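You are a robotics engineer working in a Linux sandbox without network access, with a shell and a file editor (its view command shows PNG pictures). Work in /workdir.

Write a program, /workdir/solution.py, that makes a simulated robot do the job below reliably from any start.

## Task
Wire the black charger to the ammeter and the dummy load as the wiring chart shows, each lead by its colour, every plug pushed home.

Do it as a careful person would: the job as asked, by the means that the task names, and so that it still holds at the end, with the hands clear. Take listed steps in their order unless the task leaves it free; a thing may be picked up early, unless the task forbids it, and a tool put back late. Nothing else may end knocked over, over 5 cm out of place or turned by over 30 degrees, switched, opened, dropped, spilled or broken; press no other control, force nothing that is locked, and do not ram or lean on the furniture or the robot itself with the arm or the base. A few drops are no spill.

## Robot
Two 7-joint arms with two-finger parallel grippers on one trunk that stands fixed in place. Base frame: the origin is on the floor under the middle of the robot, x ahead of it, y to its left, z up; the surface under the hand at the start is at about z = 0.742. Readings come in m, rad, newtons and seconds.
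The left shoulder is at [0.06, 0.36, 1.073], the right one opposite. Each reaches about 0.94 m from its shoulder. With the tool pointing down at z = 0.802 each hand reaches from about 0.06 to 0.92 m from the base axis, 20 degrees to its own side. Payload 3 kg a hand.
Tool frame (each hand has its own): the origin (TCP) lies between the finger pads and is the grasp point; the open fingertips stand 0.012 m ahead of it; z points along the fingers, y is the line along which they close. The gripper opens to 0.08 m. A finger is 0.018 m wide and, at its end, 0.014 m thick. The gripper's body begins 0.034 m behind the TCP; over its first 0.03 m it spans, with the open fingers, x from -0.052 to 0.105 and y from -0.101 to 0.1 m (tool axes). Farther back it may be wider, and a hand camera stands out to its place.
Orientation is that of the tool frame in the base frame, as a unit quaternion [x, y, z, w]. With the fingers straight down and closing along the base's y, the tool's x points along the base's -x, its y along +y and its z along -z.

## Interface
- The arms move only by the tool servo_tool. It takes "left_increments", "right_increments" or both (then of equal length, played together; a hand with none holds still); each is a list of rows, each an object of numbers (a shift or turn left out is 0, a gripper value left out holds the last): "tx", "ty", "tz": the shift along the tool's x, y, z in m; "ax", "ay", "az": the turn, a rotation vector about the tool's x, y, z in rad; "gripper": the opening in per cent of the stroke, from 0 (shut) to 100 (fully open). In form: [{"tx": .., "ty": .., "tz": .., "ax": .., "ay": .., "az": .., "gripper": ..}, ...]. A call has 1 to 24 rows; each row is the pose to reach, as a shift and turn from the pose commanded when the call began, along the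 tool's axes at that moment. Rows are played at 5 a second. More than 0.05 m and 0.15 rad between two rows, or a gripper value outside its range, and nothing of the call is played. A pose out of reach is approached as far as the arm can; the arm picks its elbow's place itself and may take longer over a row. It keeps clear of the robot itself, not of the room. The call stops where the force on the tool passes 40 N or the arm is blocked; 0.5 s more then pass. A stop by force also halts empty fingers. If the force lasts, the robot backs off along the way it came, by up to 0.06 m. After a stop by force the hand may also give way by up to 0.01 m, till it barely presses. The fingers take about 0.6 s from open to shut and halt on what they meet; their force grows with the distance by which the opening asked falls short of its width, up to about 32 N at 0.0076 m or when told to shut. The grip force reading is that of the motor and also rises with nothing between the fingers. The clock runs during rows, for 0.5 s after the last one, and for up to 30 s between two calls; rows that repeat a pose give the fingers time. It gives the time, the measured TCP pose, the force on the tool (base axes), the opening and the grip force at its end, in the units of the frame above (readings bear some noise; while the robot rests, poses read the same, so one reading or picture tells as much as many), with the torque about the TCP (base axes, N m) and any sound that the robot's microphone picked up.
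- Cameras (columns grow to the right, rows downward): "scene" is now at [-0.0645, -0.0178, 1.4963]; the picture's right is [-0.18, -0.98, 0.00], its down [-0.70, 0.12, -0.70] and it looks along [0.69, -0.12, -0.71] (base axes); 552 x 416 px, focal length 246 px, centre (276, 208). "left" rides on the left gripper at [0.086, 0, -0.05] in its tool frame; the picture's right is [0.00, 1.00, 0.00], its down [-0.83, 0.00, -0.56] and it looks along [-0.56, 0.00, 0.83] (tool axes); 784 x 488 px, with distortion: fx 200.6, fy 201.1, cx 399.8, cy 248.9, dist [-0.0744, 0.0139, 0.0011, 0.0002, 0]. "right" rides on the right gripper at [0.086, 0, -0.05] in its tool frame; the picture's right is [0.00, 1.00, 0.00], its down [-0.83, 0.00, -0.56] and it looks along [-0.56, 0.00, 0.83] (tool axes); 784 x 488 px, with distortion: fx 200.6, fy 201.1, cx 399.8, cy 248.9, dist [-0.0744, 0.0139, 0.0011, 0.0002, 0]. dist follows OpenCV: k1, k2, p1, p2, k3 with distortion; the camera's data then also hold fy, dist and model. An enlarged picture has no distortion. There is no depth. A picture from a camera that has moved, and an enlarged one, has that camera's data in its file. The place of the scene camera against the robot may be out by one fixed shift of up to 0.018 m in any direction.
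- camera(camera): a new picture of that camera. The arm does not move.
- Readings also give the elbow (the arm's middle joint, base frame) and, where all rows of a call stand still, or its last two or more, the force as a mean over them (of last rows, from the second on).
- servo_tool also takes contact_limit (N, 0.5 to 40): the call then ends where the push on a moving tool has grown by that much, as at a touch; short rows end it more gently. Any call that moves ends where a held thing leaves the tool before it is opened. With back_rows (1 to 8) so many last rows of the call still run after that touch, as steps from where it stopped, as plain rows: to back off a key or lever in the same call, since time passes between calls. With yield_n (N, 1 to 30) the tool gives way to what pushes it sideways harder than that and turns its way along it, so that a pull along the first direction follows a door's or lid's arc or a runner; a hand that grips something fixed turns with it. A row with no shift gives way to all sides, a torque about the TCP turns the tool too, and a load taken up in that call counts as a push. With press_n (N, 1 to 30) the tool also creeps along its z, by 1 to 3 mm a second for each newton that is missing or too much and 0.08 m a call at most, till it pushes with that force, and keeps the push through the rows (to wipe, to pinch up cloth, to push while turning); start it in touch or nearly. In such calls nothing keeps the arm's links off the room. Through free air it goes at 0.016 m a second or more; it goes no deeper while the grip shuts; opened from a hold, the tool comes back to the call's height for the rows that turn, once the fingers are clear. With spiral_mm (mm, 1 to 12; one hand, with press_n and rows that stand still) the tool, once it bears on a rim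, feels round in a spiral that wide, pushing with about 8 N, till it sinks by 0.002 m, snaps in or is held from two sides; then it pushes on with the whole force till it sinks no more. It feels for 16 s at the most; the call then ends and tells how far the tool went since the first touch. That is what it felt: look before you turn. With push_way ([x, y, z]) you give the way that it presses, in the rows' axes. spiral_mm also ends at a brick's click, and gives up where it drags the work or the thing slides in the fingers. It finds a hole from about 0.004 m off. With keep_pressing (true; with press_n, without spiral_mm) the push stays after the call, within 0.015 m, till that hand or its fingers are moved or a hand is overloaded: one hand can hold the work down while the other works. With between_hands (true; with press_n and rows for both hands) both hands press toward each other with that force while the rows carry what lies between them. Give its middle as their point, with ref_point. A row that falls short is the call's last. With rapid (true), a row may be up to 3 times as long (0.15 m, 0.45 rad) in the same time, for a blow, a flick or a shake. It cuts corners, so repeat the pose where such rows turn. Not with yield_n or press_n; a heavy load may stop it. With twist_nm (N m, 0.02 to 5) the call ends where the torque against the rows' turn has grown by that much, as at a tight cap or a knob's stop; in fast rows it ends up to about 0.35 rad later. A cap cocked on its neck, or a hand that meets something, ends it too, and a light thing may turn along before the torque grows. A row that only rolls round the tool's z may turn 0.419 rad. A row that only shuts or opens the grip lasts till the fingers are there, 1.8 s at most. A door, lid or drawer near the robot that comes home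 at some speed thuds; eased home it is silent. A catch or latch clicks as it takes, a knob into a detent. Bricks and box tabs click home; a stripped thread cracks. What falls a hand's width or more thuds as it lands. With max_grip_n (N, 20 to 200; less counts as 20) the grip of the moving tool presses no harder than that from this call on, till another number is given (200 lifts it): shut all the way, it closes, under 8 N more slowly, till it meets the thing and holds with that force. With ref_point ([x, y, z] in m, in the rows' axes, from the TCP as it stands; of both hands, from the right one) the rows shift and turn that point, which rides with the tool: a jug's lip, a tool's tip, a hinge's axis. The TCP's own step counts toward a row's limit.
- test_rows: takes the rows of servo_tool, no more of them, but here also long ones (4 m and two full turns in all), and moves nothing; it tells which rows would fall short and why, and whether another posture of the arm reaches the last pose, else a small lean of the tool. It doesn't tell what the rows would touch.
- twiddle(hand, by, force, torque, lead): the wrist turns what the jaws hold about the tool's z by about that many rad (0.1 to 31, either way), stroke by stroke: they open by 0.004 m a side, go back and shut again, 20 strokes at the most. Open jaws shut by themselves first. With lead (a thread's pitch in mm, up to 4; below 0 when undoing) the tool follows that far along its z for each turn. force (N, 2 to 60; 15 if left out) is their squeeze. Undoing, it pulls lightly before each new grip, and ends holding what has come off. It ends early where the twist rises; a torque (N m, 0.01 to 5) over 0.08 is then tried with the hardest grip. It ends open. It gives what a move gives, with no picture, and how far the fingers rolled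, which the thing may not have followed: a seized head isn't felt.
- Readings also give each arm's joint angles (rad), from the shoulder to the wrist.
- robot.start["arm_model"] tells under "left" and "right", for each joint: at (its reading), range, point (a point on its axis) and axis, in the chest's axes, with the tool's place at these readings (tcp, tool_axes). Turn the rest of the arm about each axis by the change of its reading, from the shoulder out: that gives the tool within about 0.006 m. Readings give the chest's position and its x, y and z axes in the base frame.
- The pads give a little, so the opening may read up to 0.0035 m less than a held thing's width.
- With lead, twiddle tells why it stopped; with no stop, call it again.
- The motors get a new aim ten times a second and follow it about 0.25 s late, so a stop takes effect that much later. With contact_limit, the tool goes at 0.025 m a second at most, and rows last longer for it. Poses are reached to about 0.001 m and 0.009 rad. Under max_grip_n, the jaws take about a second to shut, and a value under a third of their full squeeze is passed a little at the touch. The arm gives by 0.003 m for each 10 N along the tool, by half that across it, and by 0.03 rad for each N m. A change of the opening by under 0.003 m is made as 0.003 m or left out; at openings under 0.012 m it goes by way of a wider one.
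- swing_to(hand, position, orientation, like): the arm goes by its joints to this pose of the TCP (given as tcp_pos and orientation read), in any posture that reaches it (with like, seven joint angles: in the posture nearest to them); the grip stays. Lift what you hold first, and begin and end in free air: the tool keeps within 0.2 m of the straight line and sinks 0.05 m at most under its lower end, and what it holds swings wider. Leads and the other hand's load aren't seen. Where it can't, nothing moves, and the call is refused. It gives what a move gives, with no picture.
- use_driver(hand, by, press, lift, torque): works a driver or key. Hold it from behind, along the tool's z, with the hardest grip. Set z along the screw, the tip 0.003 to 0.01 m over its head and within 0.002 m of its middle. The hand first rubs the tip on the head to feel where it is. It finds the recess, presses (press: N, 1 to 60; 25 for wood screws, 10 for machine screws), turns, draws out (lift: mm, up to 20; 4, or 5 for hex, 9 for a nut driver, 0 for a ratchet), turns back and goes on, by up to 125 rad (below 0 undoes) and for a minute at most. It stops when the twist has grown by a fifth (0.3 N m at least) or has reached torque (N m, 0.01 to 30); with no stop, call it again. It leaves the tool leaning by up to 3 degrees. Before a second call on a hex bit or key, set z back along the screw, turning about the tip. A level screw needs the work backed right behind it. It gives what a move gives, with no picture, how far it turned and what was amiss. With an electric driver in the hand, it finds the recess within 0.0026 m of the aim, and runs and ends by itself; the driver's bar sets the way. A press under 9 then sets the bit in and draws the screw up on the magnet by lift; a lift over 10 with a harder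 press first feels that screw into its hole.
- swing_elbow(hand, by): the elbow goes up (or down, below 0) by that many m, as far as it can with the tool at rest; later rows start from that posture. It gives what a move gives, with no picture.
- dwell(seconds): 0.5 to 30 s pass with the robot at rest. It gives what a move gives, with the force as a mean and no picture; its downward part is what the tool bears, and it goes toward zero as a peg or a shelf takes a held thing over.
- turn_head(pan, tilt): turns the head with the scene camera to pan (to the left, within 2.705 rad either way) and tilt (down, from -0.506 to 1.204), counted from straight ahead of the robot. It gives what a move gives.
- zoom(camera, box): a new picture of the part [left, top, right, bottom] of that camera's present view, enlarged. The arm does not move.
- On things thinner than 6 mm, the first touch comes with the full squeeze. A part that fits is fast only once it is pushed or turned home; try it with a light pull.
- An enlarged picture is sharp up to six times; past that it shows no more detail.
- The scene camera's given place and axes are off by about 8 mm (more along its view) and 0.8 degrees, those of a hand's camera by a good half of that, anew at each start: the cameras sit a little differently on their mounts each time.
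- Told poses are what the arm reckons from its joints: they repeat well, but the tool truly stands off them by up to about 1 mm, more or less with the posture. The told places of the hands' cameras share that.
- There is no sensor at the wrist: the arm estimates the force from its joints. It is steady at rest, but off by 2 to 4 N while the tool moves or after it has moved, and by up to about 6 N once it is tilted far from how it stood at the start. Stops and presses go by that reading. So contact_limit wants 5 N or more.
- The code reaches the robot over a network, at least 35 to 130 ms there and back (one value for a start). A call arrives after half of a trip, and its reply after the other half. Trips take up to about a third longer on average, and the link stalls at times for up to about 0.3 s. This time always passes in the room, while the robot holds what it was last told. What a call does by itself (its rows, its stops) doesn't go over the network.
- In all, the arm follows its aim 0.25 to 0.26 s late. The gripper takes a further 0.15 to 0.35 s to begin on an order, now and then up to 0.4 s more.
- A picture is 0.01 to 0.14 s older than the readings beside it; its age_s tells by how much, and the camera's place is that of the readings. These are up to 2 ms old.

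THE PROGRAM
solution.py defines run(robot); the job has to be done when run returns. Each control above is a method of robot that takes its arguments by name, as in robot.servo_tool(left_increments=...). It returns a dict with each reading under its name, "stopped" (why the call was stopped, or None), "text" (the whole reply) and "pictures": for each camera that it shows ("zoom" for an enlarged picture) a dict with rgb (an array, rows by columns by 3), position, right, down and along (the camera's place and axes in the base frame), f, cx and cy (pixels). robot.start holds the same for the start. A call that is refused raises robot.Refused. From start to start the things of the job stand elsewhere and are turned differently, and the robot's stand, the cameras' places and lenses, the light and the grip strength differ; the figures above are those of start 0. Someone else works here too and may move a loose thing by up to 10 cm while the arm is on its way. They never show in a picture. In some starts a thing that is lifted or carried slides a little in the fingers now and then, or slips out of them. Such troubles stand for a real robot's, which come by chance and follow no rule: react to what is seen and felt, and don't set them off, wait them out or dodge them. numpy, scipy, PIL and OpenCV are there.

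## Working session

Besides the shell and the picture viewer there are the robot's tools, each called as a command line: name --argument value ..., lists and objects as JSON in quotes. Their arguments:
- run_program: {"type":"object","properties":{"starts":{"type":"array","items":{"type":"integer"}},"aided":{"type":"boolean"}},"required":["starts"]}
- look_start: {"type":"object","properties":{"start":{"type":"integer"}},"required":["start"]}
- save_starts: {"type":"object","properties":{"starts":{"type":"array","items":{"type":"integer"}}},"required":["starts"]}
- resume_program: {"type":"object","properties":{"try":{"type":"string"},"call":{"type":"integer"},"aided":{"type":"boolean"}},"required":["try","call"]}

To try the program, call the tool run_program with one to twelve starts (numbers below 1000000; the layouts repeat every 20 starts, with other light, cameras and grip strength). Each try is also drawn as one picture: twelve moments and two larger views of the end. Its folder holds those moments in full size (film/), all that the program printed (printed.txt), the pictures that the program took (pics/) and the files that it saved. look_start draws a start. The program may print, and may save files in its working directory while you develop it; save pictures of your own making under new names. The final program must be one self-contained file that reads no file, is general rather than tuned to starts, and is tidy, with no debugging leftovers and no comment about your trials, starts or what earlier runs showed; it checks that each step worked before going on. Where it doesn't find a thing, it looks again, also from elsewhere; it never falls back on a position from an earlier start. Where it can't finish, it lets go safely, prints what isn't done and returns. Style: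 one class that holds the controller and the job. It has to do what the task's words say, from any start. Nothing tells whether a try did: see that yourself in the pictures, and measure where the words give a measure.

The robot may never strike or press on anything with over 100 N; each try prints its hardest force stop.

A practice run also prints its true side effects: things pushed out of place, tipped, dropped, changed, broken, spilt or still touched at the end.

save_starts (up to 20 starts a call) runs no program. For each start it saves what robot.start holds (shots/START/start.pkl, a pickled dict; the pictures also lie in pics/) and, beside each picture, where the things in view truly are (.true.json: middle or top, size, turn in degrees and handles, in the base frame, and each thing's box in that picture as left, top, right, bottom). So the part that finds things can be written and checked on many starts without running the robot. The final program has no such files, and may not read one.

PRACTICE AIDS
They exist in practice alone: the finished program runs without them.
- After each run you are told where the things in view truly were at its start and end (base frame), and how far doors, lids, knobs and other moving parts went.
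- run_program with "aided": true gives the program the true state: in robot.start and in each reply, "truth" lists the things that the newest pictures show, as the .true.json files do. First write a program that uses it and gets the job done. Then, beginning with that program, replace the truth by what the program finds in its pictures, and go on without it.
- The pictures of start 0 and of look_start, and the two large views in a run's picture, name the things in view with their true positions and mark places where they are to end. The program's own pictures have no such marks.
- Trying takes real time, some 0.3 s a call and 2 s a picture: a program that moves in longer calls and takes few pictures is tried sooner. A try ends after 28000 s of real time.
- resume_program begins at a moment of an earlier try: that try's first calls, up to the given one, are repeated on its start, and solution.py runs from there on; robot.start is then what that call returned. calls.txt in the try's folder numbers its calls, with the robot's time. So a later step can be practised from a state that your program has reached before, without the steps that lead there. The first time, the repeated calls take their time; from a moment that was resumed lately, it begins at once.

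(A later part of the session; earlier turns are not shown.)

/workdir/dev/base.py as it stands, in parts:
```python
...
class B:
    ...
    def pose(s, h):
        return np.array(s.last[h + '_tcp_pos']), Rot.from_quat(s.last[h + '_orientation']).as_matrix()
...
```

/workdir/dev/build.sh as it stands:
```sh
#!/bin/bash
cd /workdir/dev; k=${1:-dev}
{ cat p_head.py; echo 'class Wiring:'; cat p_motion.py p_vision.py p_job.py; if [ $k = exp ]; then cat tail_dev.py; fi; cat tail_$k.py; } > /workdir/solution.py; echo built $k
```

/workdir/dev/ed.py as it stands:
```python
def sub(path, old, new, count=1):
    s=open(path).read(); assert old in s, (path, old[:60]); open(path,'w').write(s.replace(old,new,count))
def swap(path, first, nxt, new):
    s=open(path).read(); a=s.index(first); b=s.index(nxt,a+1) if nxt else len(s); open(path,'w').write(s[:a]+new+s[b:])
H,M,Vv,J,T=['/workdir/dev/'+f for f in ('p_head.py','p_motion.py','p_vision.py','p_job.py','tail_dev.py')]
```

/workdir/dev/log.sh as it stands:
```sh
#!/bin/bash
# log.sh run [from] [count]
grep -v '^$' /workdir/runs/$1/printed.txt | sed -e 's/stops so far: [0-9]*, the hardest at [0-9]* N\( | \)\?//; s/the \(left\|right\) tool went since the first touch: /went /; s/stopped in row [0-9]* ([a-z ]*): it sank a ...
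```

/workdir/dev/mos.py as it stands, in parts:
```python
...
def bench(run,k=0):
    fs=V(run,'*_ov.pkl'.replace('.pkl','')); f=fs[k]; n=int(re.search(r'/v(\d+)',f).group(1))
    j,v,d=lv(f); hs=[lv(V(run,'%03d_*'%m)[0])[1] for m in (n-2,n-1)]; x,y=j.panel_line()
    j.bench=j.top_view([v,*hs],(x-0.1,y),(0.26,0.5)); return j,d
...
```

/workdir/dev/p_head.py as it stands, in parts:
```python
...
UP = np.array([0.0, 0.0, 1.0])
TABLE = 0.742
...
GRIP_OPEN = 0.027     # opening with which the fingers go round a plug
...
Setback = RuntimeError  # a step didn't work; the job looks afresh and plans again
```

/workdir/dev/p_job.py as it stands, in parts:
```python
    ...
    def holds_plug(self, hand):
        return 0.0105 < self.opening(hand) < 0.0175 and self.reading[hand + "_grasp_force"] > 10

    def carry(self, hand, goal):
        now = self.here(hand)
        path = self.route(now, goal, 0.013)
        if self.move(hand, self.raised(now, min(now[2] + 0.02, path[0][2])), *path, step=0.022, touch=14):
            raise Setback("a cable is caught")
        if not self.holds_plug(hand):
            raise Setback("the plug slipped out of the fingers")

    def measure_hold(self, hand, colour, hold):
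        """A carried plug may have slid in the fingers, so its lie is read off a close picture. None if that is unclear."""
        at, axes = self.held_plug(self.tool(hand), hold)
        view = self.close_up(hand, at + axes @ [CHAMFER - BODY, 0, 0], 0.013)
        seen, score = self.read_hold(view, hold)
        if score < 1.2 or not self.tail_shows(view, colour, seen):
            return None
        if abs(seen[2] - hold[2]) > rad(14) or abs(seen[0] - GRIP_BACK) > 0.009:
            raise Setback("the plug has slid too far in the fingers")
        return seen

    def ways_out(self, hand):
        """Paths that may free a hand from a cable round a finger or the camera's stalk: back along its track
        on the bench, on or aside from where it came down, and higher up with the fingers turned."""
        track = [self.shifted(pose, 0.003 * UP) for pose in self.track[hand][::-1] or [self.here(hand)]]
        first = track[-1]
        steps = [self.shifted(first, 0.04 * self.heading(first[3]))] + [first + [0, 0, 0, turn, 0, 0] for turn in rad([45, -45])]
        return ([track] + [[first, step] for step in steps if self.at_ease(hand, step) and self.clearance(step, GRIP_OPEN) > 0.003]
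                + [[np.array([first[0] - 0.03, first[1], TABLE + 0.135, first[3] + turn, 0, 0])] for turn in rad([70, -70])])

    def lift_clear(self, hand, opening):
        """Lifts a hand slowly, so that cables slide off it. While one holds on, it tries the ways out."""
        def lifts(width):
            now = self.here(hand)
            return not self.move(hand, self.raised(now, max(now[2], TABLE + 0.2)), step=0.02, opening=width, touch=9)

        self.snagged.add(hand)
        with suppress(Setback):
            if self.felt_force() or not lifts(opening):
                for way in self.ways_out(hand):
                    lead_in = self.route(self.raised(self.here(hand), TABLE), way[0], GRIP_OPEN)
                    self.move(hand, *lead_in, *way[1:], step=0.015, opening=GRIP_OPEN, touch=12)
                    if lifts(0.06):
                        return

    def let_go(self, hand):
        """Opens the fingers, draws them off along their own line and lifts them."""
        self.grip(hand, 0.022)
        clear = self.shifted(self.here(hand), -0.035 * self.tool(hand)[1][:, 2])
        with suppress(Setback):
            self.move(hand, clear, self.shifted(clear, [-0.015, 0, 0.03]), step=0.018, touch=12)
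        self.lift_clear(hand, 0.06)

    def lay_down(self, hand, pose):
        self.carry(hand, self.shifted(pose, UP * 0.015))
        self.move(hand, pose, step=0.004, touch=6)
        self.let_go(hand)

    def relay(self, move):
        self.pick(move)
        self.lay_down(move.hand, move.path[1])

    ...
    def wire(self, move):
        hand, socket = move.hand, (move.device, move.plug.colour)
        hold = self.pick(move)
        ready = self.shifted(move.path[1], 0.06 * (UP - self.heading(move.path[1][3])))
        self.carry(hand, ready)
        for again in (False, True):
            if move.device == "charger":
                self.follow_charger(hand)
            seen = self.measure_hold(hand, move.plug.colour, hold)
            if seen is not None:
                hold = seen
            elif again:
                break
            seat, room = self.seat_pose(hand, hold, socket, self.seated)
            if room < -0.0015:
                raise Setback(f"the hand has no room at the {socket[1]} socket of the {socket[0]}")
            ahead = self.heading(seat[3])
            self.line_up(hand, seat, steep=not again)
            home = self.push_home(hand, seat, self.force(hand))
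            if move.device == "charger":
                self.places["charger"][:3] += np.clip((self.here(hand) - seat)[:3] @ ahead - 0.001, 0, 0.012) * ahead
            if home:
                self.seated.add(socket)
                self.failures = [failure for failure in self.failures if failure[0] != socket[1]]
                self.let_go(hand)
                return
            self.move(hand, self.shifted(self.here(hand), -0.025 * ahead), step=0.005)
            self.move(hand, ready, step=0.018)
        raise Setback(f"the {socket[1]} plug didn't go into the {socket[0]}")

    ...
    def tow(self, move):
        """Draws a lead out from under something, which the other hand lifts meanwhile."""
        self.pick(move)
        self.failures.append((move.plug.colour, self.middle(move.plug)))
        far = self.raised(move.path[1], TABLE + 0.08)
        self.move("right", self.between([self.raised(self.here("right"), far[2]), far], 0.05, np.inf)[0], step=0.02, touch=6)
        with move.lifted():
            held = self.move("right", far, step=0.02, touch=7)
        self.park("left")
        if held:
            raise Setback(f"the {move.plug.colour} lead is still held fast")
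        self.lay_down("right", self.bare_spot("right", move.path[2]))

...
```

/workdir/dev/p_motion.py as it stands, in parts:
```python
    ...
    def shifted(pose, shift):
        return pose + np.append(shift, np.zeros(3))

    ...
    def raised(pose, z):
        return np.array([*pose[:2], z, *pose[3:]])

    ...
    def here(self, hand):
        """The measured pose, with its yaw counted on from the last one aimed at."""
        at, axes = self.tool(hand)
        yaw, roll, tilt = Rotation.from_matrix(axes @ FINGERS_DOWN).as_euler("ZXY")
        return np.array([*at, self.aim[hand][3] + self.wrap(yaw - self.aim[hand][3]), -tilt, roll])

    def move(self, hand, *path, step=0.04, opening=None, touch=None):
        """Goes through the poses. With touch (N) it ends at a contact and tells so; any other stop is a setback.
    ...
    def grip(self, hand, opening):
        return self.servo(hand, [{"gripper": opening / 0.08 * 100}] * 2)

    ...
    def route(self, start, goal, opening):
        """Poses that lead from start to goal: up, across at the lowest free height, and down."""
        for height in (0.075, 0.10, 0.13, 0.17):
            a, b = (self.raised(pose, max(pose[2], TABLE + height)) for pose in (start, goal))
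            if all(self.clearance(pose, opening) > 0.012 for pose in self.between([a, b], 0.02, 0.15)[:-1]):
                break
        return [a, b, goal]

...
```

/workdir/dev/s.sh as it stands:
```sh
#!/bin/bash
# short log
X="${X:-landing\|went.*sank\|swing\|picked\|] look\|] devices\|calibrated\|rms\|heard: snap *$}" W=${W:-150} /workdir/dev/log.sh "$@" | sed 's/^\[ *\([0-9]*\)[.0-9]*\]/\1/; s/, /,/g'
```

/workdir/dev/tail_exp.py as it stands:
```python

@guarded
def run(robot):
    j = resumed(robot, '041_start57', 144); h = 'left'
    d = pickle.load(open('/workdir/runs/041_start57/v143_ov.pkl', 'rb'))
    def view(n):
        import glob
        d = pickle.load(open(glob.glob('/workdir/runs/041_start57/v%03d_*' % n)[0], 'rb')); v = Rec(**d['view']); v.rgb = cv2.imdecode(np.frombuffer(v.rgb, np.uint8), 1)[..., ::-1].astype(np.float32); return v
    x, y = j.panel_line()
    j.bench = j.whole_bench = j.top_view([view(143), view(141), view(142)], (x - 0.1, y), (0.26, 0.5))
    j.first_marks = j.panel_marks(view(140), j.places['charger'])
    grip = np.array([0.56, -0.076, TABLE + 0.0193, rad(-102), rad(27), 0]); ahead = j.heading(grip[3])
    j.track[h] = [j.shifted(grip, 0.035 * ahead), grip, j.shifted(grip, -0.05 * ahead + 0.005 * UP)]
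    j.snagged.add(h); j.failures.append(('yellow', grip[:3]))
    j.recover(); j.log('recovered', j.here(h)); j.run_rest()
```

```bash
cd /workdir/dev; python3 - <<'E'
from ed import *
swap(J,'    def carry(self','    def measure_hold(self','''    def backtrack(self, hand, way, opening=None):
        """Sinks, so that a cable that is caught goes slack, and follows a way along the bench."""
        lead_in = self.route(self.raised(self.here(hand), TABLE), way[0], opening or 0.013)
        self.move(hand, *lead_in, *(self.shifted(pose, 0.003 * UP) for pose in way), step=0.015, opening=opening, touch=12)

    def carry(self, move, goal):
        """Takes a gripped plug to a pose. If a cable holds it back, the plug is put back the way it came."""
        hand, now = move.hand, self.here(move.hand)
        path = self.route(now, goal, 0.013)
        if self.move(hand, self.raised(now, min(now[2] + 0.02, path[0][2])), *path, step=0.022, touch=12):
            self.backtrack(hand, self.track[hand][::-1])
            self.covered = move.plug
            raise Setback("a cable is caught")
        if not self.holds_plug(hand):
            raise Setback("the plug slipped out of the fingers")

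''')
sub(J,'''        track = [self.shifted(pose, 0.003 * UP) for pose in self.track[hand][::-1] or [self.here(hand)]]
''','''        track = self.track[hand][::-1] or [self.here(hand)]
''')
sub(J,'''                    lead_in = self.route(self.raised(self.here(hand), TABLE), way[0], GRIP_OPEN)
                    self.move(hand, *lead_in, *way[1:], step=0.015, opening=GRIP_OPEN, touch=12)
''','''                    self.backtrack(hand, way, GRIP_OPEN)
''')
sub(J,'opening=width, touch=9)','opening=width, touch=7)')
sub(J,'''            self.move(hand, clear, self.shifted(clear, [-0.015, 0, 0.03]), step=0.018, touch=12)''','''            self.move(hand, clear, self.shifted(clear, [-0.015, 0, 0.03]), step=0.018, touch=9)''')
sub(J,'''    def lay_down(self, hand, pose):
        self.carry(hand, self.shifted(pose, UP * 0.015))
        self.move(hand, pose, step=0.004, touch=6)
        self.let_go(hand)
''','''    def lay_down(self, move, pose):
        self.carry(move, self.shifted(pose, UP * 0.015))
        self.move(move.hand, pose, step=0.004, touch=6)
        self.let_go(move.hand)
''')
sub(J,'self.lay_down(move.hand, move.path[1])','self.lay_down(move, move.path[1])')
sub(J,'self.lay_down("right", self.bare_spot','self.lay_down(move, self.bare_spot')
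sub(J,'self.carry(hand, ready)','self.carry(move, ready)')
sub(J,'''        self.move(hand, *lead_in, *(self.shifted(pose, 0.003 * UP) for pose in way), step''','''        self.move(hand, *lead_in[:2], *(self.shifted(pose, 0.003 * UP) for pose in way), step''')
s=open('tail_exp.py').read()
s=s.replace("j.snagged.add(h); j.failures","j.backtrack(h, j.track[h][::-1]); j.covered = Rec(at=grip[:3] + 0.022 * ahead - 0.013 * UP, yaw=grip[3]); j.failures")
open('tail_exp.py','w').write(s)
E
./build.sh exp; grep -n 'TABLE + 0.025' p_job.py
```

```text
built exp
404:                down = self.raised(self.shifted(high, length * np.array([-0.3, 0.55 * side, 0])), TABLE + 0.025)
859:            if 0.002 < self.opening(hand) < 0.02 and now[2] > TABLE + 0.025:
```

resume_program --try "041_start57" --call 517 --aided true

```text
start 57: the program ran to its end; ended at 1238 s after 42 calls; force stops 0; side effects: none; picture: runs/046_start57/film.png
truly, at the start (base frame, m): red test lead middle [0.583, -0.265, 0.744]; red banana plug middle [0.501, -0.139, 0.748], turned -73.0 degrees; red banana plug middle [0.543, -0.121, 0.748], turned -83.0 degrees; black test lead middle [0.682, -0.237, 0.744]; black banana plug middle [0.599, -0.118, 0.748], turned -55.0 degrees; black banana plug middle [0.637, -0.092, 0.748], turned -64.0 degrees; yellow test lead middle [0.623, 0.203, 0.744]; yellow banana plug middle [0.631, 0.064, 0.748], turned -96.0 degrees; yellow banana plug middle [0.676, 0.059, 0.748], turned -93.0 degrees; green test lead middle [0.513, 0.216, 0.744]; green banana plug middle [0.488, 0.093, 0.748], turned -127.0 degrees; green banana plug middle [0.526, 0.067, 0.748], turned -120.0 degrees; nut spinner middle [0.6, 0.412, 0.757], turned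 0.0 degrees; tested charger middle [0.786, 0.228, 0.786], turned -77.0 degrees; brown return box left side middle [0.576, -0.399, 0.741], turned to 0.0 degrees (shut 90.0, open 0.0); brown return box left front ear middle [0.507, -0.4, 0.741], turned to -0.0 degrees (shut 90.0, open 0.0)
truly, at the end (base frame, m): red test lead middle [0.559, 0.043, 0.772]; red banana plug middle [0.666, 0.133, 0.784], turned -76.0 degrees; red banana plug middle [0.693, 0.049, 0.784], turned -92.0 degrees; black test lead middle [0.608, -0.02, 0.756]; black banana plug middle [0.693, -0.194, 0.784], turned -126.0 degrees; black banana plug middle [0.654, 0.175, 0.784], turned 133.0 degrees; yellow test lead middle [0.568, -0.003, 0.775]; yellow banana plug middle [0.692, -0.106, 0.784], turned 90.0 degrees; yellow banana plug middle [0.693, 0.001, 0.784], turned 96.0 degrees; green test lead middle [0.583, 0.021, 0.784]; green banana plug middle [0.693, -0.15, 0.784], turned 87.0 degrees; green banana plug middle [0.64, 0.217, 0.784], turned -73.0 degrees; brown return box inner wall middle [0.463, -0.5, 0.741], turned to 0.0 degrees (shut 90.0, open 0.0); brown return box wall top middle [0.485, -0.5, 0.741], turned to -0.0 degrees (shut 90.0, open 0.0); brown return box front wall middle [0.508, -0.5, 0.741], turned to -0.0 degrees (shut 90.0, open 0.0); blue bus bar middle [0.53, 0.505, 0.755], turned 93.0 degrees
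truly, parts that move: brown return box left side turns from 90 (shut) to 0 (open) degrees: 0 at the start, 0 to 0 on the way, 0 at the end; brown return box left front ear turns from 90 (shut) to 0 (open) degrees: -0 at the start, -0 to -0 on the way, -0 at the end; brown return box inner wall turns from 90 (shut) to 0 (open) degrees: 0 at the start, 0 to 0 on the way, 0 at the end; brown return box wall top turns from 90 (shut) to 0 (open) degrees: -0 at the start, -0 to -0 on the way, -0 at the end; brown return box front wall turns from 90 (shut) to 0 (open) degrees: -0 at the start, -0 to -0 on the way, -0 at the end; brown return box left back ear turns from 90 (shut) to 0 (open) degrees: 0 at the start, 0 to 0 on the way, 0 at the end; brown return box right front ear turns from 90 (shut) to 0 (open) degrees: -0 at the start, -0 to -0 on the way, -0 at the end; brown return box left lid wing turns from 90 (shut) to 0 (open) degrees: 0 at the start, 0 to 0 on the way, 0 at the end





















































































































































































































































































































































































































































































































































































































































































































































































































































































































































































































































































































































































































































































































































































































































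










































































































































































































































































































































































































































































































































































































































































































































































































































































































































































































































































































































end
```

```bash
cd /workdir; X='went.*sank' W=200 dev/s.sh 046_start57
```

```text
1164 recovered [ 0.5394 -0.0958 0.942 -1.7755 0.4621 -0.0042]
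1169 CHARGER moved [ 1. -16.5] 4.0
1169 look 0 y(0.539,-0.127,-104|0.06 e0)
1169 MOVE wire yellow left load c1.77 [[0.545,-0.106,-104,27,0],[0.683,-0.106,0,27,0]] v4 stuck 2s
1177 landing -0.015 clutter 0.00 thr 0.00
1189 picked err [-0. -0.6] hold [ 22.0892 -13. 27.0833] w 0.0121 grip 31.0
1196 hold [ 22.1 -13. 27.1] > [ 22.4 -14.1 23.6] err [ 1. -0.2 0.8] w 0.0121
1206 * heard: snap @push_home
1208 INSERT True [ 1. 0.3 -0.2] 11/-4@-2.7 9/-1@1.0 1/3@1.0 1/1@1.0
1227 look 0
1232 swing [0.705,-0.182,0.014,2.334,0.003,0.988,0.719]
1238 END seated 8
end
```

```bash
cd /workdir/dev; sed -i 's/and now\[2\] > TABLE + 0.025:/and now[2] > TABLE + 0.03:/' p_job.py; cp p_*.py bak/; ./build.sh dev
```

```text
built dev
```

run_program --starts '[77,40,43,44,45,46,47,49,50,54,55,58]' --aided true

```text
start 77: the program ran to its end; ended at 1011 s after 449 calls; force stops 0; side effects: none; picture: runs/047_start77/film.png
truly, at the start (base frame, m): red test lead middle [0.583, -0.265, 0.744]; red banana plug middle [0.501, -0.139, 0.748], turned -73.0 degrees; red banana plug middle [0.543, -0.121, 0.748], turned -83.0 degrees; black test lead middle [0.682, -0.237, 0.744]; black banana plug middle [0.599, -0.118, 0.748], turned -55.0 degrees; black banana plug middle [0.637, -0.092, 0.748], turned -64.0 degrees; yellow test lead middle [0.623, 0.203, 0.744]; yellow banana plug middle [0.631, 0.064, 0.748], turned -96.0 degrees; yellow banana plug middle [0.676, 0.059, 0.748], turned -93.0 degrees; green test lead middle [0.513, 0.216, 0.744]; green banana plug middle [0.488, 0.093, 0.748], turned -127.0 degrees; green banana plug middle [0.526, 0.067, 0.748], turned -120.0 degrees; brown return box left side middle [0.576, -0.399, 0.741], turned to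 0.0 degrees (shut 90.0, open 0.0); brown return box left front ear middle [0.507, -0.4, 0.741], turned to -0.0 degrees (shut 90.0, open 0.0); brown return box left back ear middle [0.643, -0.4, 0.741], turned to 0.0 degrees (shut 90.0, open 0.0); nut spinner middle [0.6, 0.412, 0.757], turned 0.0 degrees
truly, at the end (base frame, m): red test lead middle [0.536, 0.071, 0.758]; red banana plug middle [0.662, 0.153, 0.784], turned 105.0 degrees; red banana plug middle [0.693, 0.049, 0.784], turned -91.0 degrees; black test lead middle [0.602, -0.007, 0.767]; black banana plug middle [0.693, -0.194, 0.784], turned 99.0 degrees; black banana plug middle [0.652, 0.196, 0.784], turned -81.0 degrees; yellow test lead middle [0.579, 0.001, 0.756]; yellow banana plug middle [0.693, 0.001, 0.784], turned -82.0 degrees; yellow banana plug middle [0.693, -0.106, 0.784], turned 115.0 degrees; green test lead middle [0.585, 0.039, 0.768]; green banana plug middle [0.642, 0.239, 0.784], turned 105.0 degrees; green banana plug middle [0.693, -0.15, 0.784], turned 130.0 degrees; brown return box inner wall middle [0.463, -0.501, 0.741], turned to 0.0 degrees (shut 90.0, open 0.0); brown return box wall top middle [0.485, -0.501, 0.741], turned to 0.0 degrees (shut 90.0, open 0.0); brown return box front wall middle [0.508, -0.501, 0.741], turned to -0.0 degrees (shut 90.0, open 0.0); blue bus bar middle [0.53, 0.505, 0.755], turned 93.0 degrees
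truly, parts that move: brown return box left side turns from 90 (shut) to 0 (open) degrees: 0 at the start, 0 to 0 on the way, -0 at the end; brown return box left front ear turns from 90 (shut) to 0 (open) degrees: -0 at the start, -0 to -0 on the way, -0 at the end; brown return box left back ear turns from 90 (shut) to 0 (open) degrees: 0 at the start, 0 to 0 on the way, 0 at the end; brown return box inner wall turns from 90 (shut) to 0 (open) degrees: 0 at the start, 0 to 0 on the way, 0 at the end; brown return box wall top turns from 90 (shut) to 0 (open) degrees: -0 at the start, -0 to -0 on the way, 0 at the end; brown return box front wall turns from 90 (shut) to 0 (open) degrees: -0 at the start, -0 to -0 on the way, -0 at the end; brown return box right front ear turns from 90 (shut) to 0 (open) degrees: -0 at the start, -0 to -0 on the way, -0 at the end; brown return box left lid wing turns from 90 (shut) to 0 (open) degrees: 0 at the start, 0 to 0 on the way, 0 at the end





















































































































































































































































































































































































































































































































































































































































































































































































































































































































































































































































































































































































































































































































































































































































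










































































































































































































































































































































































































































































































































































































































































































































































































































































































































































































































































































































end

start 40: the program ran to its end; ended at 731 s after 322 calls; force stops 0; side effects: none; picture: runs/047_start40/film.png
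truly, at the start (base frame, m): red test lead middle [0.656, -0.366, 0.745]; red banana plug middle [0.647, -0.216, 0.748], turned 99.0 degrees; red banana plug middle [0.691, -0.219, 0.748], turned 85.0 degrees; black test lead middle [0.654, -0.269, 0.745]; black banana plug middle [0.597, -0.131, 0.748], turned -112.0 degrees; black banana plug middle [0.641, -0.119, 0.748], turned -72.0 degrees; yellow test lead middle [0.583, 0.113, 0.744]; yellow banana plug middle [0.624, -0.029, 0.748], turned -90.0 degrees; yellow banana plug middle [0.667, -0.013, 0.748], turned -65.0 degrees; green test lead middle [0.523, 0.155, 0.745]; green banana plug middle [0.5, 0.0, 0.748], turned -74.0 degrees; green banana plug middle [0.541, 0.012, 0.748], turned 53.0 degrees; tested charger middle [0.891, 0.115, 0.786], turned -78.0 degrees; nut spinner middle [0.65, 0.312, 0.757], turned 0.0 degrees; brown return box left front ear middle [0.557, -0.5, 0.741], turned to -0.0 degrees (shut 90.0, open 0.0); brown return box left side middle [0.626, -0.499, 0.741], turned to 0.0 degrees (shut 90.0, open 0.0)
truly, at the end (base frame, m): red test lead middle [0.654, -0.069, 0.766]; red banana plug middle [0.743, -0.051, 0.783], turned -107.0 degrees; red banana plug middle [0.765, 0.044, 0.784], turned 103.0 degrees; black test lead middle [0.68, -0.097, 0.775]; black banana plug middle [0.756, 0.087, 0.784], turned 125.0 degrees; black banana plug middle [0.743, -0.293, 0.784], turned -93.0 degrees; yellow test lead middle [0.643, -0.101, 0.764]; yellow banana plug middle [0.743, -0.206, 0.784], turned 102.0 degrees; yellow banana plug middle [0.742, -0.099, 0.783], turned -76.0 degrees; green test lead middle [0.664, -0.063, 0.773]; green banana plug middle [0.746, 0.13, 0.784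], turned -74.0 degrees; green banana plug middle [0.743, -0.25, 0.784], turned -114.0 degrees; brown return box inner wall middle [0.513, -0.604, 0.741], turned to 0.0 degrees (shut 90.0, open 0.0); brown return box wall top middle [0.535, -0.604, 0.741], turned to 0.0 degrees (shut 90.0, open 0.0); brown return box left front ear middle [0.557, -0.504, 0.742], turned to 0.0 degrees (shut 90.0, open 0.0); brown return box front wall middle [0.558, -0.604, 0.741], turned to -0.0 degrees (shut 90.0, open 0.0)
truly, parts that move: brown return box left front ear turns from 90 (shut) to 0 (open) degrees: -0 at the start, -0 to -0 on the way, 0 at the end; brown return box left side turns from 90 (shut) to 0 (open) degrees: 0 at the start, 0 to 0 on the way, -0 at the end; brown return box left back ear turns from 90 (shut) to 0 (open) degrees: 0 at the start, 0 to 0 on the way, 0 at the end; brown return box left lid wing turns from 90 (shut) to 0 (open) degrees: 0 at the start, 0 to 0 on the way, 0 at the end; brown return box inner wall turns from 90 (shut) to 0 (open) degrees: 0 at the start, 0 to 0 on the way, 0 at the end; brown return box wall top turns from 90 (shut) to 0 (open) degrees: -0 at the start, -0 to -0 on the way, 0 at the end; brown return box front wall turns from 90 (shut) to 0 (open) degrees: -0 at the start, -0 to -0 on the way, -0 at the end




















































































































































































































































































































































































































































































































































































































































































































































































































































































































































































































































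











































































































































































































































































































































































































































































































































































































































































































































































































































































































































































































































































































































































































































































































































































































































































































































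end

start 43: the program ran to its end; ended at 794 s after 359 calls; force stops 0; side effects: none; picture: runs/047_start43/film.png
truly, at the start (base frame, m): red test lead middle [0.429, -0.234, 0.743]; red banana plug middle [0.453, -0.086, 0.748], turned -179.0 degrees; red banana plug middle [0.497, -0.1, 0.748], turned -163.0 degrees; black test lead middle [0.601, -0.204, 0.744]; black banana plug middle [0.624, -0.055, 0.748], turned -107.0 degrees; black banana plug middle [0.668, -0.069, 0.748], turned -109.0 degrees; yellow test lead middle [0.542, 0.19, 0.745]; yellow banana plug middle [0.559, 0.04, 0.748], turned -84.0 degrees; yellow banana plug middle [0.603, 0.053, 0.748], turned -71.0 degrees; green test lead middle [0.485, 0.162, 0.745]; green banana plug middle [0.435, 0.017, 0.748], turned -122.0 degrees; green banana plug middle [0.482, 0.014, 0.748], turned -138.0 degrees; tested charger middle [0.795, 0.158, 0.786], turned -80.0 degrees; nut spinner middle [0.6, 0.362, 0.757], turned 0.0 degrees; brown return box left front ear middle [0.507, -0.45, 0.741], turned to -0.0 degrees (shut 90.0, open 0.0); brown return box left side middle [0.576, -0.449, 0.741], turned to 0.0 degrees (shut 90.0, open 0.0)
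truly, at the end (base frame, m): red test lead middle [0.536, 0.056, 0.76]; red banana plug middle [0.665, 0.091, 0.784], turned 102.0 degrees; red banana plug middle [0.693, -0.001, 0.784], turned -79.0 degrees; black test lead middle [0.598, -0.062, 0.767]; black banana plug middle [0.693, -0.244, 0.784], turned -116.0 degrees; black banana plug middle [0.657, 0.135, 0.784], turned -85.0 degrees; yellow test lead middle [0.566, -0.049, 0.757]; yellow banana plug middle [0.693, -0.156, 0.784], turned -63.0 degrees; yellow banana plug middle [0.693, -0.049, 0.784], turned 80.0 degrees; green test lead middle [0.587, -0.021, 0.765]; green banana plug middle [0.651, 0.178, 0.784], turned 71.0 degrees; green banana plug middle [0.693, -0.2, 0.784], turned -92.0 degrees; brown return box inner wall middle [0.463, -0.55, 0.741], turned to 0.0 degrees (shut 90.0, open 0.0); brown return box wall top middle [0.485, -0.55, 0.741], turned to -0.0 degrees (shut 90.0, open 0.0); brown return box front wall middle [0.508, -0.55, 0.741], turned to -0.0 degrees (shut 90.0, open 0.0); brown return box left front ear middle [0.507, -0.45, 0.741], turned to -0.0 degrees (shut 90.0, open 0.0)
truly, parts that move: brown return box left front ear turns from 90 (shut) to 0 (open) degrees: -0 at the start, -0 to -0 on the way, -0 at the end; brown return box left side turns from 90 (shut) to 0 (open) degrees: 0 at the start, 0 to 0 on the way, 0 at the end; brown return box left back ear turns from 90 (shut) to 0 (open) degrees: 0 at the start, 0 to 0 on the way, 0 at the end; brown return box inner wall turns from 90 (shut) to 0 (open) degrees: 0 at the start, 0 to 0 on the way, 0 at the end; brown return box wall top turns from 90 (shut) to 0 (open) degrees: -0 at the start, -0 to -0 on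 the way, -0 at the end; brown return box front wall turns from 90 (shut) to 0 (open) degrees: -0 at the start, -0 to -0 on the way, -0 at the end; brown return box left lid wing turns from 90 (shut) to 0 (open) degrees: 0 at the start, 0 to 0 on the way, 0 at the end



















































































































































































































































































































































































































































































































































































































































































































































































































































































































































































































































































































































































































































































































































































































































































































































































































































































































































































































































































































































































































































































































































































































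












































































































































































































































































































































































end

start 44: the program ran to its end; ended at 1147 s after 525 calls; force stops 0; side effects: none; picture: runs/047_start44/film.png
truly, at the start (base frame, m): red test lead middle [0.323, -0.371, 0.744]; red banana plug middle [0.332, -0.221, 0.748], turned -94.0 degrees; red banana plug middle [0.377, -0.231, 0.748], turned -101.0 degrees; black test lead middle [0.472, -0.331, 0.744]; black banana plug middle [0.462, -0.209, 0.748], turned -55.0 degrees; black banana plug middle [0.502, -0.186, 0.748], turned -68.0 degrees; yellow test lead middle [0.399, 0.136, 0.744]; yellow banana plug middle [0.426, -0.012, 0.748], turned -72.0 degrees; yellow banana plug middle [0.47, 0.004, 0.748], turned -70.0 degrees; green test lead middle [0.449, 0.045, 0.745]; green banana plug middle [0.413, -0.098, 0.748], turned -88.0 degrees; green banana plug middle [0.459, -0.102, 0.748], turned -95.0 degrees; brown return box left back ear middle [0.493, -0.499, 0.741], turned to 0.0 degrees (shut 90.0, open 0.0); brown return box left lid wing middle [0.56, -0.51, 0.741], turned to 0.0 degrees (shut 90.0, open 0.0); brown return box left side middle [0.426, -0.499, 0.741], turned to 0.0 degrees (shut 90.0, open 0.0); brown return box left front ear middle [0.357, -0.499, 0.741], turned to -0.0 degrees (shut 90.0, open 0.0)
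truly, at the end (base frame, m): red test lead middle [0.42, 0.007, 0.757]; red banana plug middle [0.572, 0.033, 0.784], turned 104.0 degrees; red banana plug middle [0.543, -0.051, 0.784], turned -100.0 degrees; black test lead middle [0.474, -0.115, 0.769]; black banana plug middle [0.544, -0.294, 0.784], turned -96.0 degrees; black banana plug middle [0.562, 0.076, 0.784], turned 104.0 degrees; yellow test lead middle [0.438, -0.086, 0.759]; yellow banana plug middle [0.544, -0.206, 0.784], turned 92.0 degrees; yellow banana plug middle [0.543, -0.099, 0.784], turned 73.0 degrees; green test lead middle [0.459, -0.054, 0.774]; green banana plug middle [0.551, 0.119, 0.784], turned -86.0 degrees; green banana plug middle [0.544, -0.25, 0.784], turned 86.0 degrees; brown return box left front ear middle [0.357, -0.499, 0.741], turned to -0.0 degrees (shut 90.0, open 0.0); brown return box left side middle [0.426, -0.499, 0.741], turned to 0.0 degrees (shut 90.0, open 0.0); brown return box front wall middle [0.358, -0.6, 0.741], turned to -0.0 degrees (shut 90.0, open 0.0); brown return box wall top middle [0.335, -0.6, 0.741], turned to -0.0 degrees (shut 90.0, open 0.0)
truly, parts that move: brown return box left back ear turns from 90 (shut) to 0 (open) degrees: 0 at the start, 0 to 0 on the way, 0 at the end; brown return box left lid wing turns from 90 (shut) to 0 (open) degrees: 0 at the start, 0 to 0 on the way, 0 at the end; brown return box left side turns from 90 (shut) to 0 (open) degrees: 0 at the start, 0 to 0 on the way, 0 at the end; brown return box left front ear turns from 90 (shut) to 0 (open) degrees: -0 at the start, -0 to -0 on the way, -0 at the end; brown return box front wall turns from 90 (shut) to 0 (open) degrees: -0 at the start, -0 to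 -0 on the way, -0 at the end; brown return box wall top turns from 90 (shut) to 0 (open) degrees: -0 at the start, -0 to -0 on the way, -0 at the end









































































































































































































































































































































































































































































































































































































































































































































































































































































































































































































































































































































































































































































































































































































































































































































































































































































































































































































































































































































































































































































































































































































































































































































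






















































































































































































































































end

start 45: the program ran to its end; ended at 1261 s after 553 calls; force stops 2, the hardest at 40 N; side effects: none; picture: runs/047_start45/film.png
truly, at the start (base frame, m): red test lead middle [0.398, -0.316, 0.744]; red banana plug middle [0.353, -0.173, 0.748], turned -81.0 degrees; red banana plug middle [0.398, -0.166, 0.748], turned -90.0 degrees; black test lead middle [0.578, -0.333, 0.744]; black banana plug middle [0.52, -0.195, 0.748], turned -84.0 degrees; black banana plug middle [0.564, -0.184, 0.748], turned -74.0 degrees; yellow test lead middle [0.533, 0.195, 0.744]; yellow banana plug middle [0.482, 0.053, 0.748], turned -101.0 degrees; yellow banana plug middle [0.527, 0.044, 0.748], turned -101.0 degrees; green test lead middle [0.401, 0.116, 0.744]; green banana plug middle [0.379, -0.032, 0.748], turned -89.0 degrees; green banana plug middle [0.425, -0.032, 0.748], turned -90.0 degrees; tested charger middle [0.744, 0.149, 0.786], turned -88.0 degrees; brown return box left side middle [0.476, -0.449, 0.741], turned to 0.0 degrees (shut 90.0, open 0.0); brown return box left back ear middle [0.544, -0.45, 0.741], turned to 0.0 degrees (shut 90.0, open 0.0); brown return box left front ear middle [0.407, -0.449, 0.741], turned to 0.0 degrees (shut 90.0, open 0.0)
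truly, at the end (base frame, m): red test lead middle [0.534, 0.083, 0.771]; red banana plug middle [0.592, -0.001, 0.784], turned 99.0 degrees; red banana plug middle [0.608, 0.1, 0.783], turned -88.0 degrees; black test lead middle [0.5, -0.05, 0.755]; black banana plug middle [0.607, 0.144, 0.783], turned 104.0 degrees; black banana plug middle [0.593, -0.243, 0.783], turned -105.0 degrees; yellow test lead middle [0.467, -0.053, 0.756]; yellow banana plug middle [0.594, -0.156, 0.784], turned 86.0 degrees; yellow banana plug middle [0.593, -0.049, 0.784], turned 77.0 degrees; green test lead middle [0.538, 0.007, 0.777]; green banana plug middle [0.593, -0.2, 0.784], turned 72.0 degrees; green banana plug middle [0.605, 0.188, 0.784], turned -97.0 degrees; brown return box inner wall middle [0.364, -0.55, 0.741], turned to 0.0 degrees (shut 90.0, open 0.0); brown return box wall top middle [0.386, -0.55, 0.741], turned to 0.0 degrees (shut 90.0, open 0.0); brown return box front wall middle [0.408, -0.55, 0.741], turned to -0.0 degrees (shut 90.0, open 0.0); blue bus bar middle [0.429, 0.455, 0.755], turned 93.0 degrees
truly, parts that move: brown return box left side turns from 90 (shut) to 0 (open) degrees: 0 at the start, 0 to 0 on the way, 0 at the end; brown return box left back ear turns from 90 (shut) to 0 (open) degrees: 0 at the start, 0 to 0 on the way, 0 at the end; brown return box left front ear turns from 90 (shut) to 0 (open) degrees: 0 at the start, 0 to 0 on the way, -0 at the end; brown return box inner wall turns from 90 (shut) to 0 (open) degrees: 0 at the start, 0 to 0 on the way, 0 at the end; brown return box wall top turns from 90 (shut) to 0 (open) degrees: -0 at the start, -0 to -0 on the way, 0 at the end; brown return box front wall turns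 from 90 (shut) to 0 (open) degrees: -0 at the start, -0 to -0 on the way, -0 at the end; brown return box left lid wing turns from 90 (shut) to 0 (open) degrees: -0 at the start, -0 to -0 on the way, 0 at the end










































































































































































































































































































































































































































































































































































































































































































































































































































































































































































































































































































































































































































































































































































































































































































































































































































































































































































































































































































































































































































































































































































































































































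





















































































































































































































































































































end

start 46: the program ran to its end; ended at 903 s after 403 calls; force stops 0; side effects: none; picture: runs/047_start46/film.png
truly, at the start (base frame, m): red test lead middle [0.435, -0.104, 0.744]; red banana plug middle [0.368, 0.031, 0.748], turned -72.0 degrees; red banana plug middle [0.412, 0.045, 0.748], turned -74.0 degrees; black test lead middle [0.565, -0.218, 0.744]; black banana plug middle [0.525, -0.073, 0.748], turned -82.0 degrees; black banana plug middle [0.571, -0.068, 0.748], turned -90.0 degrees; yellow test lead middle [0.511, 0.23, 0.744]; yellow banana plug middle [0.482, 0.083, 0.748], turned -92.0 degrees; yellow banana plug middle [0.528, 0.081, 0.748], turned -93.0 degrees; green test lead middle [0.363, 0.358, 0.744]; green banana plug middle [0.376, 0.208, 0.748], turned -76.0 degrees; green banana plug middle [0.42, 0.219, 0.748], turned -77.0 degrees; brown return box left back ear middle [0.543, -0.349, 0.741], turned to 0.0 degrees (shut 90.0, open 0.0); nut spinner middle [0.499, 0.462, 0.757], turned 0.0 degrees; brown return box left lid wing middle [0.609, -0.36, 0.741], turned to 0.0 degrees (shut 90.0, open 0.0); tested charger middle [0.705, 0.241, 0.786], turned -90.0 degrees
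truly, at the end (base frame, m): red test lead middle [0.449, 0.136, 0.76]; red banana plug middle [0.593, 0.099, 0.784], turned 77.0 degrees; red banana plug middle [0.567, 0.196, 0.783], turned 156.0 degrees; black test lead middle [0.479, 0.044, 0.759]; black banana plug middle [0.567, 0.24, 0.784], turned 106.0 degrees; black banana plug middle [0.593, -0.144, 0.784], turned -112.0 degrees; yellow test lead middle [0.452, 0.023, 0.756]; yellow banana plug middle [0.592, -0.056, 0.784], turned 70.0 degrees; yellow banana plug middle [0.593, 0.051, 0.784], turned 85.0 degrees; green test lead middle [0.477, 0.089, 0.762]; green banana plug middle [0.593, -0.1, 0.784], turned -102.0 degrees; green banana plug middle [0.567, 0.284, 0.784], turned -63.0 degrees; brown return box right front ear middle [0.407, -0.55, 0.741], turned to -0.0 degrees (shut 90.0, open 0.0); blue bus bar middle [0.429, 0.555, 0.755], turned 93.0 degrees; brown return box inner wall middle [0.363, -0.45, 0.741], turned to 0.0 degrees (shut 90.0, open 0.0); brown return box wall top middle [0.385, -0.45, 0.741], turned to 0.0 degrees (shut 90.0, open 0.0)
truly, parts that move: brown return box left back ear turns from 90 (shut) to 0 (open) degrees: 0 at the start, 0 to 0 on the way, 0 at the end; brown return box left lid wing turns from 90 (shut) to 0 (open) degrees: 0 at the start, 0 to 0 on the way, 0 at the end; brown return box right front ear turns from 90 (shut) to 0 (open) degrees: -0 at the start, -0 to -0 on the way, -0 at the end; brown return box inner wall turns from 90 (shut) to 0 (open) degrees: 0 at the start, 0 to 0 on the way, 0 at the end; brown return box wall top turns from 90 (shut) to 0 (open) degrees: -0 at the start, -0 to -0 on the way, 0 at the end; brown return box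 front wall turns from 90 (shut) to 0 (open) degrees: -0 at the start, -0 to -0 on the way, -0 at the end; brown return box left side turns from 90 (shut) to 0 (open) degrees: 0 at the start, 0 to 0 on the way, -0 at the end; brown return box left front ear turns from 90 (shut) to 0 (open) degrees: -0 at the start, -0 to -0 on the way, 0 at the end

































































































































































































































































































































































































































































































































































































































































































































































































































































































































































































































































































































































































































































































































































































































































































































































































































































































































































































































































































































































































































































































































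






























































































































































































































































































































































































































































end

start 47: the program ran to its end; ended at 1084 s after 483 calls; force stops 0; side effects: none; picture: runs/047_start47/film.png
truly, at the start (base frame, m): red test lead middle [0.535, -0.299, 0.744]; red banana plug middle [0.486, -0.157, 0.748], turned -76.0 degrees; red banana plug middle [0.531, -0.149, 0.748], turned -79.0 degrees; black test lead middle [0.663, -0.173, 0.744]; black banana plug middle [0.612, -0.032, 0.748], turned -78.0 degrees; black banana plug middle [0.657, -0.023, 0.748], turned -79.0 degrees; yellow test lead middle [0.566, 0.123, 0.744]; yellow banana plug middle [0.507, -0.019, 0.748], turned -96.0 degrees; yellow banana plug middle [0.553, -0.022, 0.748], turned -97.0 degrees; green test lead middle [0.464, 0.2, 0.744]; green banana plug middle [0.467, 0.049, 0.748], turned -80.0 degrees; green banana plug middle [0.512, 0.057, 0.748], turned -87.0 degrees; nut spinner middle [0.599, 0.412, 0.757], turned 0.0 degrees; tested charger middle [0.86, 0.2, 0.786], turned -87.0 degrees; brown return box left front ear middle [0.507, -0.399, 0.741], turned to -0.0 degrees (shut 90.0, open 0.0); brown return box left side middle [0.576, -0.399, 0.741], turned to -0.0 degrees (shut 90.0, open 0.0)
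truly, at the end (base frame, m): red test lead middle [0.575, 0.057, 0.758]; red banana plug middle [0.724, 0.148, 0.784], turned 94.0 degrees; red banana plug middle [0.693, 0.049, 0.784], turned 98.0 degrees; black test lead middle [0.605, 0.002, 0.759]; black banana plug middle [0.72, 0.192, 0.784], turned -89.0 degrees; black banana plug middle [0.693, -0.194, 0.784], turned 163.0 degrees; yellow test lead middle [0.58, -0.004, 0.76]; yellow banana plug middle [0.693, 0.001, 0.784], turned 86.0 degrees; yellow banana plug middle [0.693, -0.106, 0.784], turned 100.0 degrees; green test lead middle [0.601, 0.046, 0.766]; green banana plug middle [0.693, -0.15, 0.784], turned 120.0 degrees; green banana plug middle [0.718, 0.236, 0.783], turned 69.0 degrees; brown return box inner wall middle [0.468, -0.527, 0.741], turned to 0.0 degrees (shut 90.0, open 0.0); brown return box wall top middle [0.489, -0.525, 0.741], turned to 0.0 degrees (shut 90.0, open 0.0); brown return box front wall middle [0.512, -0.523, 0.741], turned to -0.0 degrees (shut 90.0, open 0.0); blue bus bar middle [0.529, 0.505, 0.755], turned 93.0 degrees
truly, parts that move: brown return box left front ear turns from 90 (shut) to 0 (open) degrees: -0 at the start, -0 to -0 on the way, 0 at the end; brown return box left side turns from 90 (shut) to 0 (open) degrees: -0 at the start, -0 to -0 on the way, 0 at the end; brown return box left back ear turns from 90 (shut) to 0 (open) degrees: 0 at the start, 0 to 0 on the way, 0 at the end; brown return box inner wall turns from 90 (shut) to 0 (open) degrees: -0 at the start, -0 to -0 on the way, 0 at the end; brown return box wall top turns from 90 (shut) to 0 (open) degrees: -0 at the start, -0 to -0 on the way, 0 at the end; brown return box front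 wall turns from 90 (shut) to 0 (open) degrees: -0 at the start, -0 to -0 on the way, -0 at the end; brown return box right front ear turns from 90 (shut) to 0 (open) degrees: -0 at the start, -0 to -0 on the way, -0 at the end; brown return box left lid wing turns from 90 (shut) to 0 (open) degrees: 0 at the start, 0 to 0 on the way, 0 at the end


































































































































































































































































































































































































































































































































































































































































































































































































































































































































































































































































































































































































































































































































































































































































































































































































































































































































































































































































































































































































































































































































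





























































































































































































































































































































































































































































end

start 49: the program ran to its end; ended at 957 s after 431 calls; force stops 0; side effects: none; picture: runs/047_start49/film.png
truly, at the start (base frame, m): red test lead middle [0.435, -0.178, 0.743]; red banana plug middle [0.448, -0.028, 0.748], turned -113.0 degrees; red banana plug middle [0.493, -0.039, 0.748], turned -106.0 degrees; black test lead middle [0.577, -0.104, 0.744]; black banana plug middle [0.633, 0.036, 0.748], turned -119.0 degrees; black banana plug middle [0.673, 0.013, 0.748], turned -121.0 degrees; yellow test lead middle [0.604, 0.34, 0.744]; yellow banana plug middle [0.613, 0.19, 0.748], turned -77.0 degrees; yellow banana plug middle [0.658, 0.199, 0.748], turned -78.0 degrees; green test lead middle [0.53, 0.235, 0.744]; green banana plug middle [0.519, 0.085, 0.748], turned -85.0 degrees; green banana plug middle [0.564, 0.089, 0.748], turned -86.0 degrees; brown return box left side middle [0.576, -0.299, 0.741], turned to 0.0 degrees (shut 90.0, open 0.0); brown return box left front ear middle [0.507, -0.299, 0.741], turned to -0.0 degrees (shut 90.0, open 0.0); brown return box left back ear middle [0.643, -0.299, 0.741], turned to 0.0 degrees (shut 90.0, open 0.0); brown return box left lid wing middle [0.709, -0.309, 0.741], turned to 0.0 degrees (shut 90.0, open 0.0)
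truly, at the end (base frame, m): red test lead middle [0.566, 0.17, 0.759]; red banana plug middle [0.693, 0.149, 0.784], turned 92.0 degrees; red banana plug middle [0.694, 0.263, 0.784], turned 99.0 degrees; black test lead middle [0.59, 0.103, 0.763]; black banana plug middle [0.687, 0.306, 0.784], turned 65.0 degrees; black banana plug middle [0.693, -0.094, 0.784], turned 152.0 degrees; yellow test lead middle [0.605, 0.124, 0.761]; yellow banana plug middle [0.693, 0.101, 0.784], turned -86.0 degrees; yellow banana plug middle [0.693, -0.005, 0.783], turned 70.0 degrees; green test lead middle [0.588, 0.145, 0.76]; green banana plug middle [0.693, -0.05, 0.784], turned -116.0 degrees; green banana plug middle [0.679, 0.35, 0.784], turned -86.0 degrees; brown return box right front ear middle [0.509, -0.508, 0.742], turned to 0.0 degrees (shut 90.0, open 0.0); brown return box inner wall middle [0.463, -0.409, 0.741], turned to 0.0 degrees (shut 90.0, open 0.0); brown return box wall top middle [0.485, -0.408, 0.741], turned to 0.0 degrees (shut 90.0, open 0.0); brown return box front wall middle [0.508, -0.408, 0.741], turned to -0.0 degrees (shut 90.0, open 0.0)
truly, parts that move: brown return box left side turns from 90 (shut) to 0 (open) degrees: 0 at the start, 0 to 0 on the way, 0 at the end; brown return box left front ear turns from 90 (shut) to 0 (open) degrees: -0 at the start, -0 to -0 on the way, 0 at the end; brown return box left back ear turns from 90 (shut) to 0 (open) degrees: 0 at the start, 0 to 0 on the way, 0 at the end; brown return box left lid wing turns from 90 (shut) to 0 (open) degrees: 0 at the start, 0 to 0 on the way, 0 at the end; brown return box right front ear turns from 90 (shut) to 0 (open) degrees: -0 at the start, -0 to -0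 on the way, 0 at the end; brown return box inner wall turns from 90 (shut) to 0 (open) degrees: 0 at the start, 0 to 0 on the way, 0 at the end; brown return box wall top turns from 90 (shut) to 0 (open) degrees: -0 at the start, -0 to -0 on the way, 0 at the end; brown return box front wall turns from 90 (shut) to 0 (open) degrees: -0 at the start, -0 to -0 on the way, -0 at the end




























































































































































































































































































































































































































































































































































































































































































































































































































































































































































































































































































































































































































































































































































































































































































































































































































































































































































































































































































































































































































































































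



































































































































































































































































































































































































































































































end

start 50: the program ran to its end; ended at 826 s after 372 calls; force stops 0; side effects: none; picture: runs/047_start50/film.png
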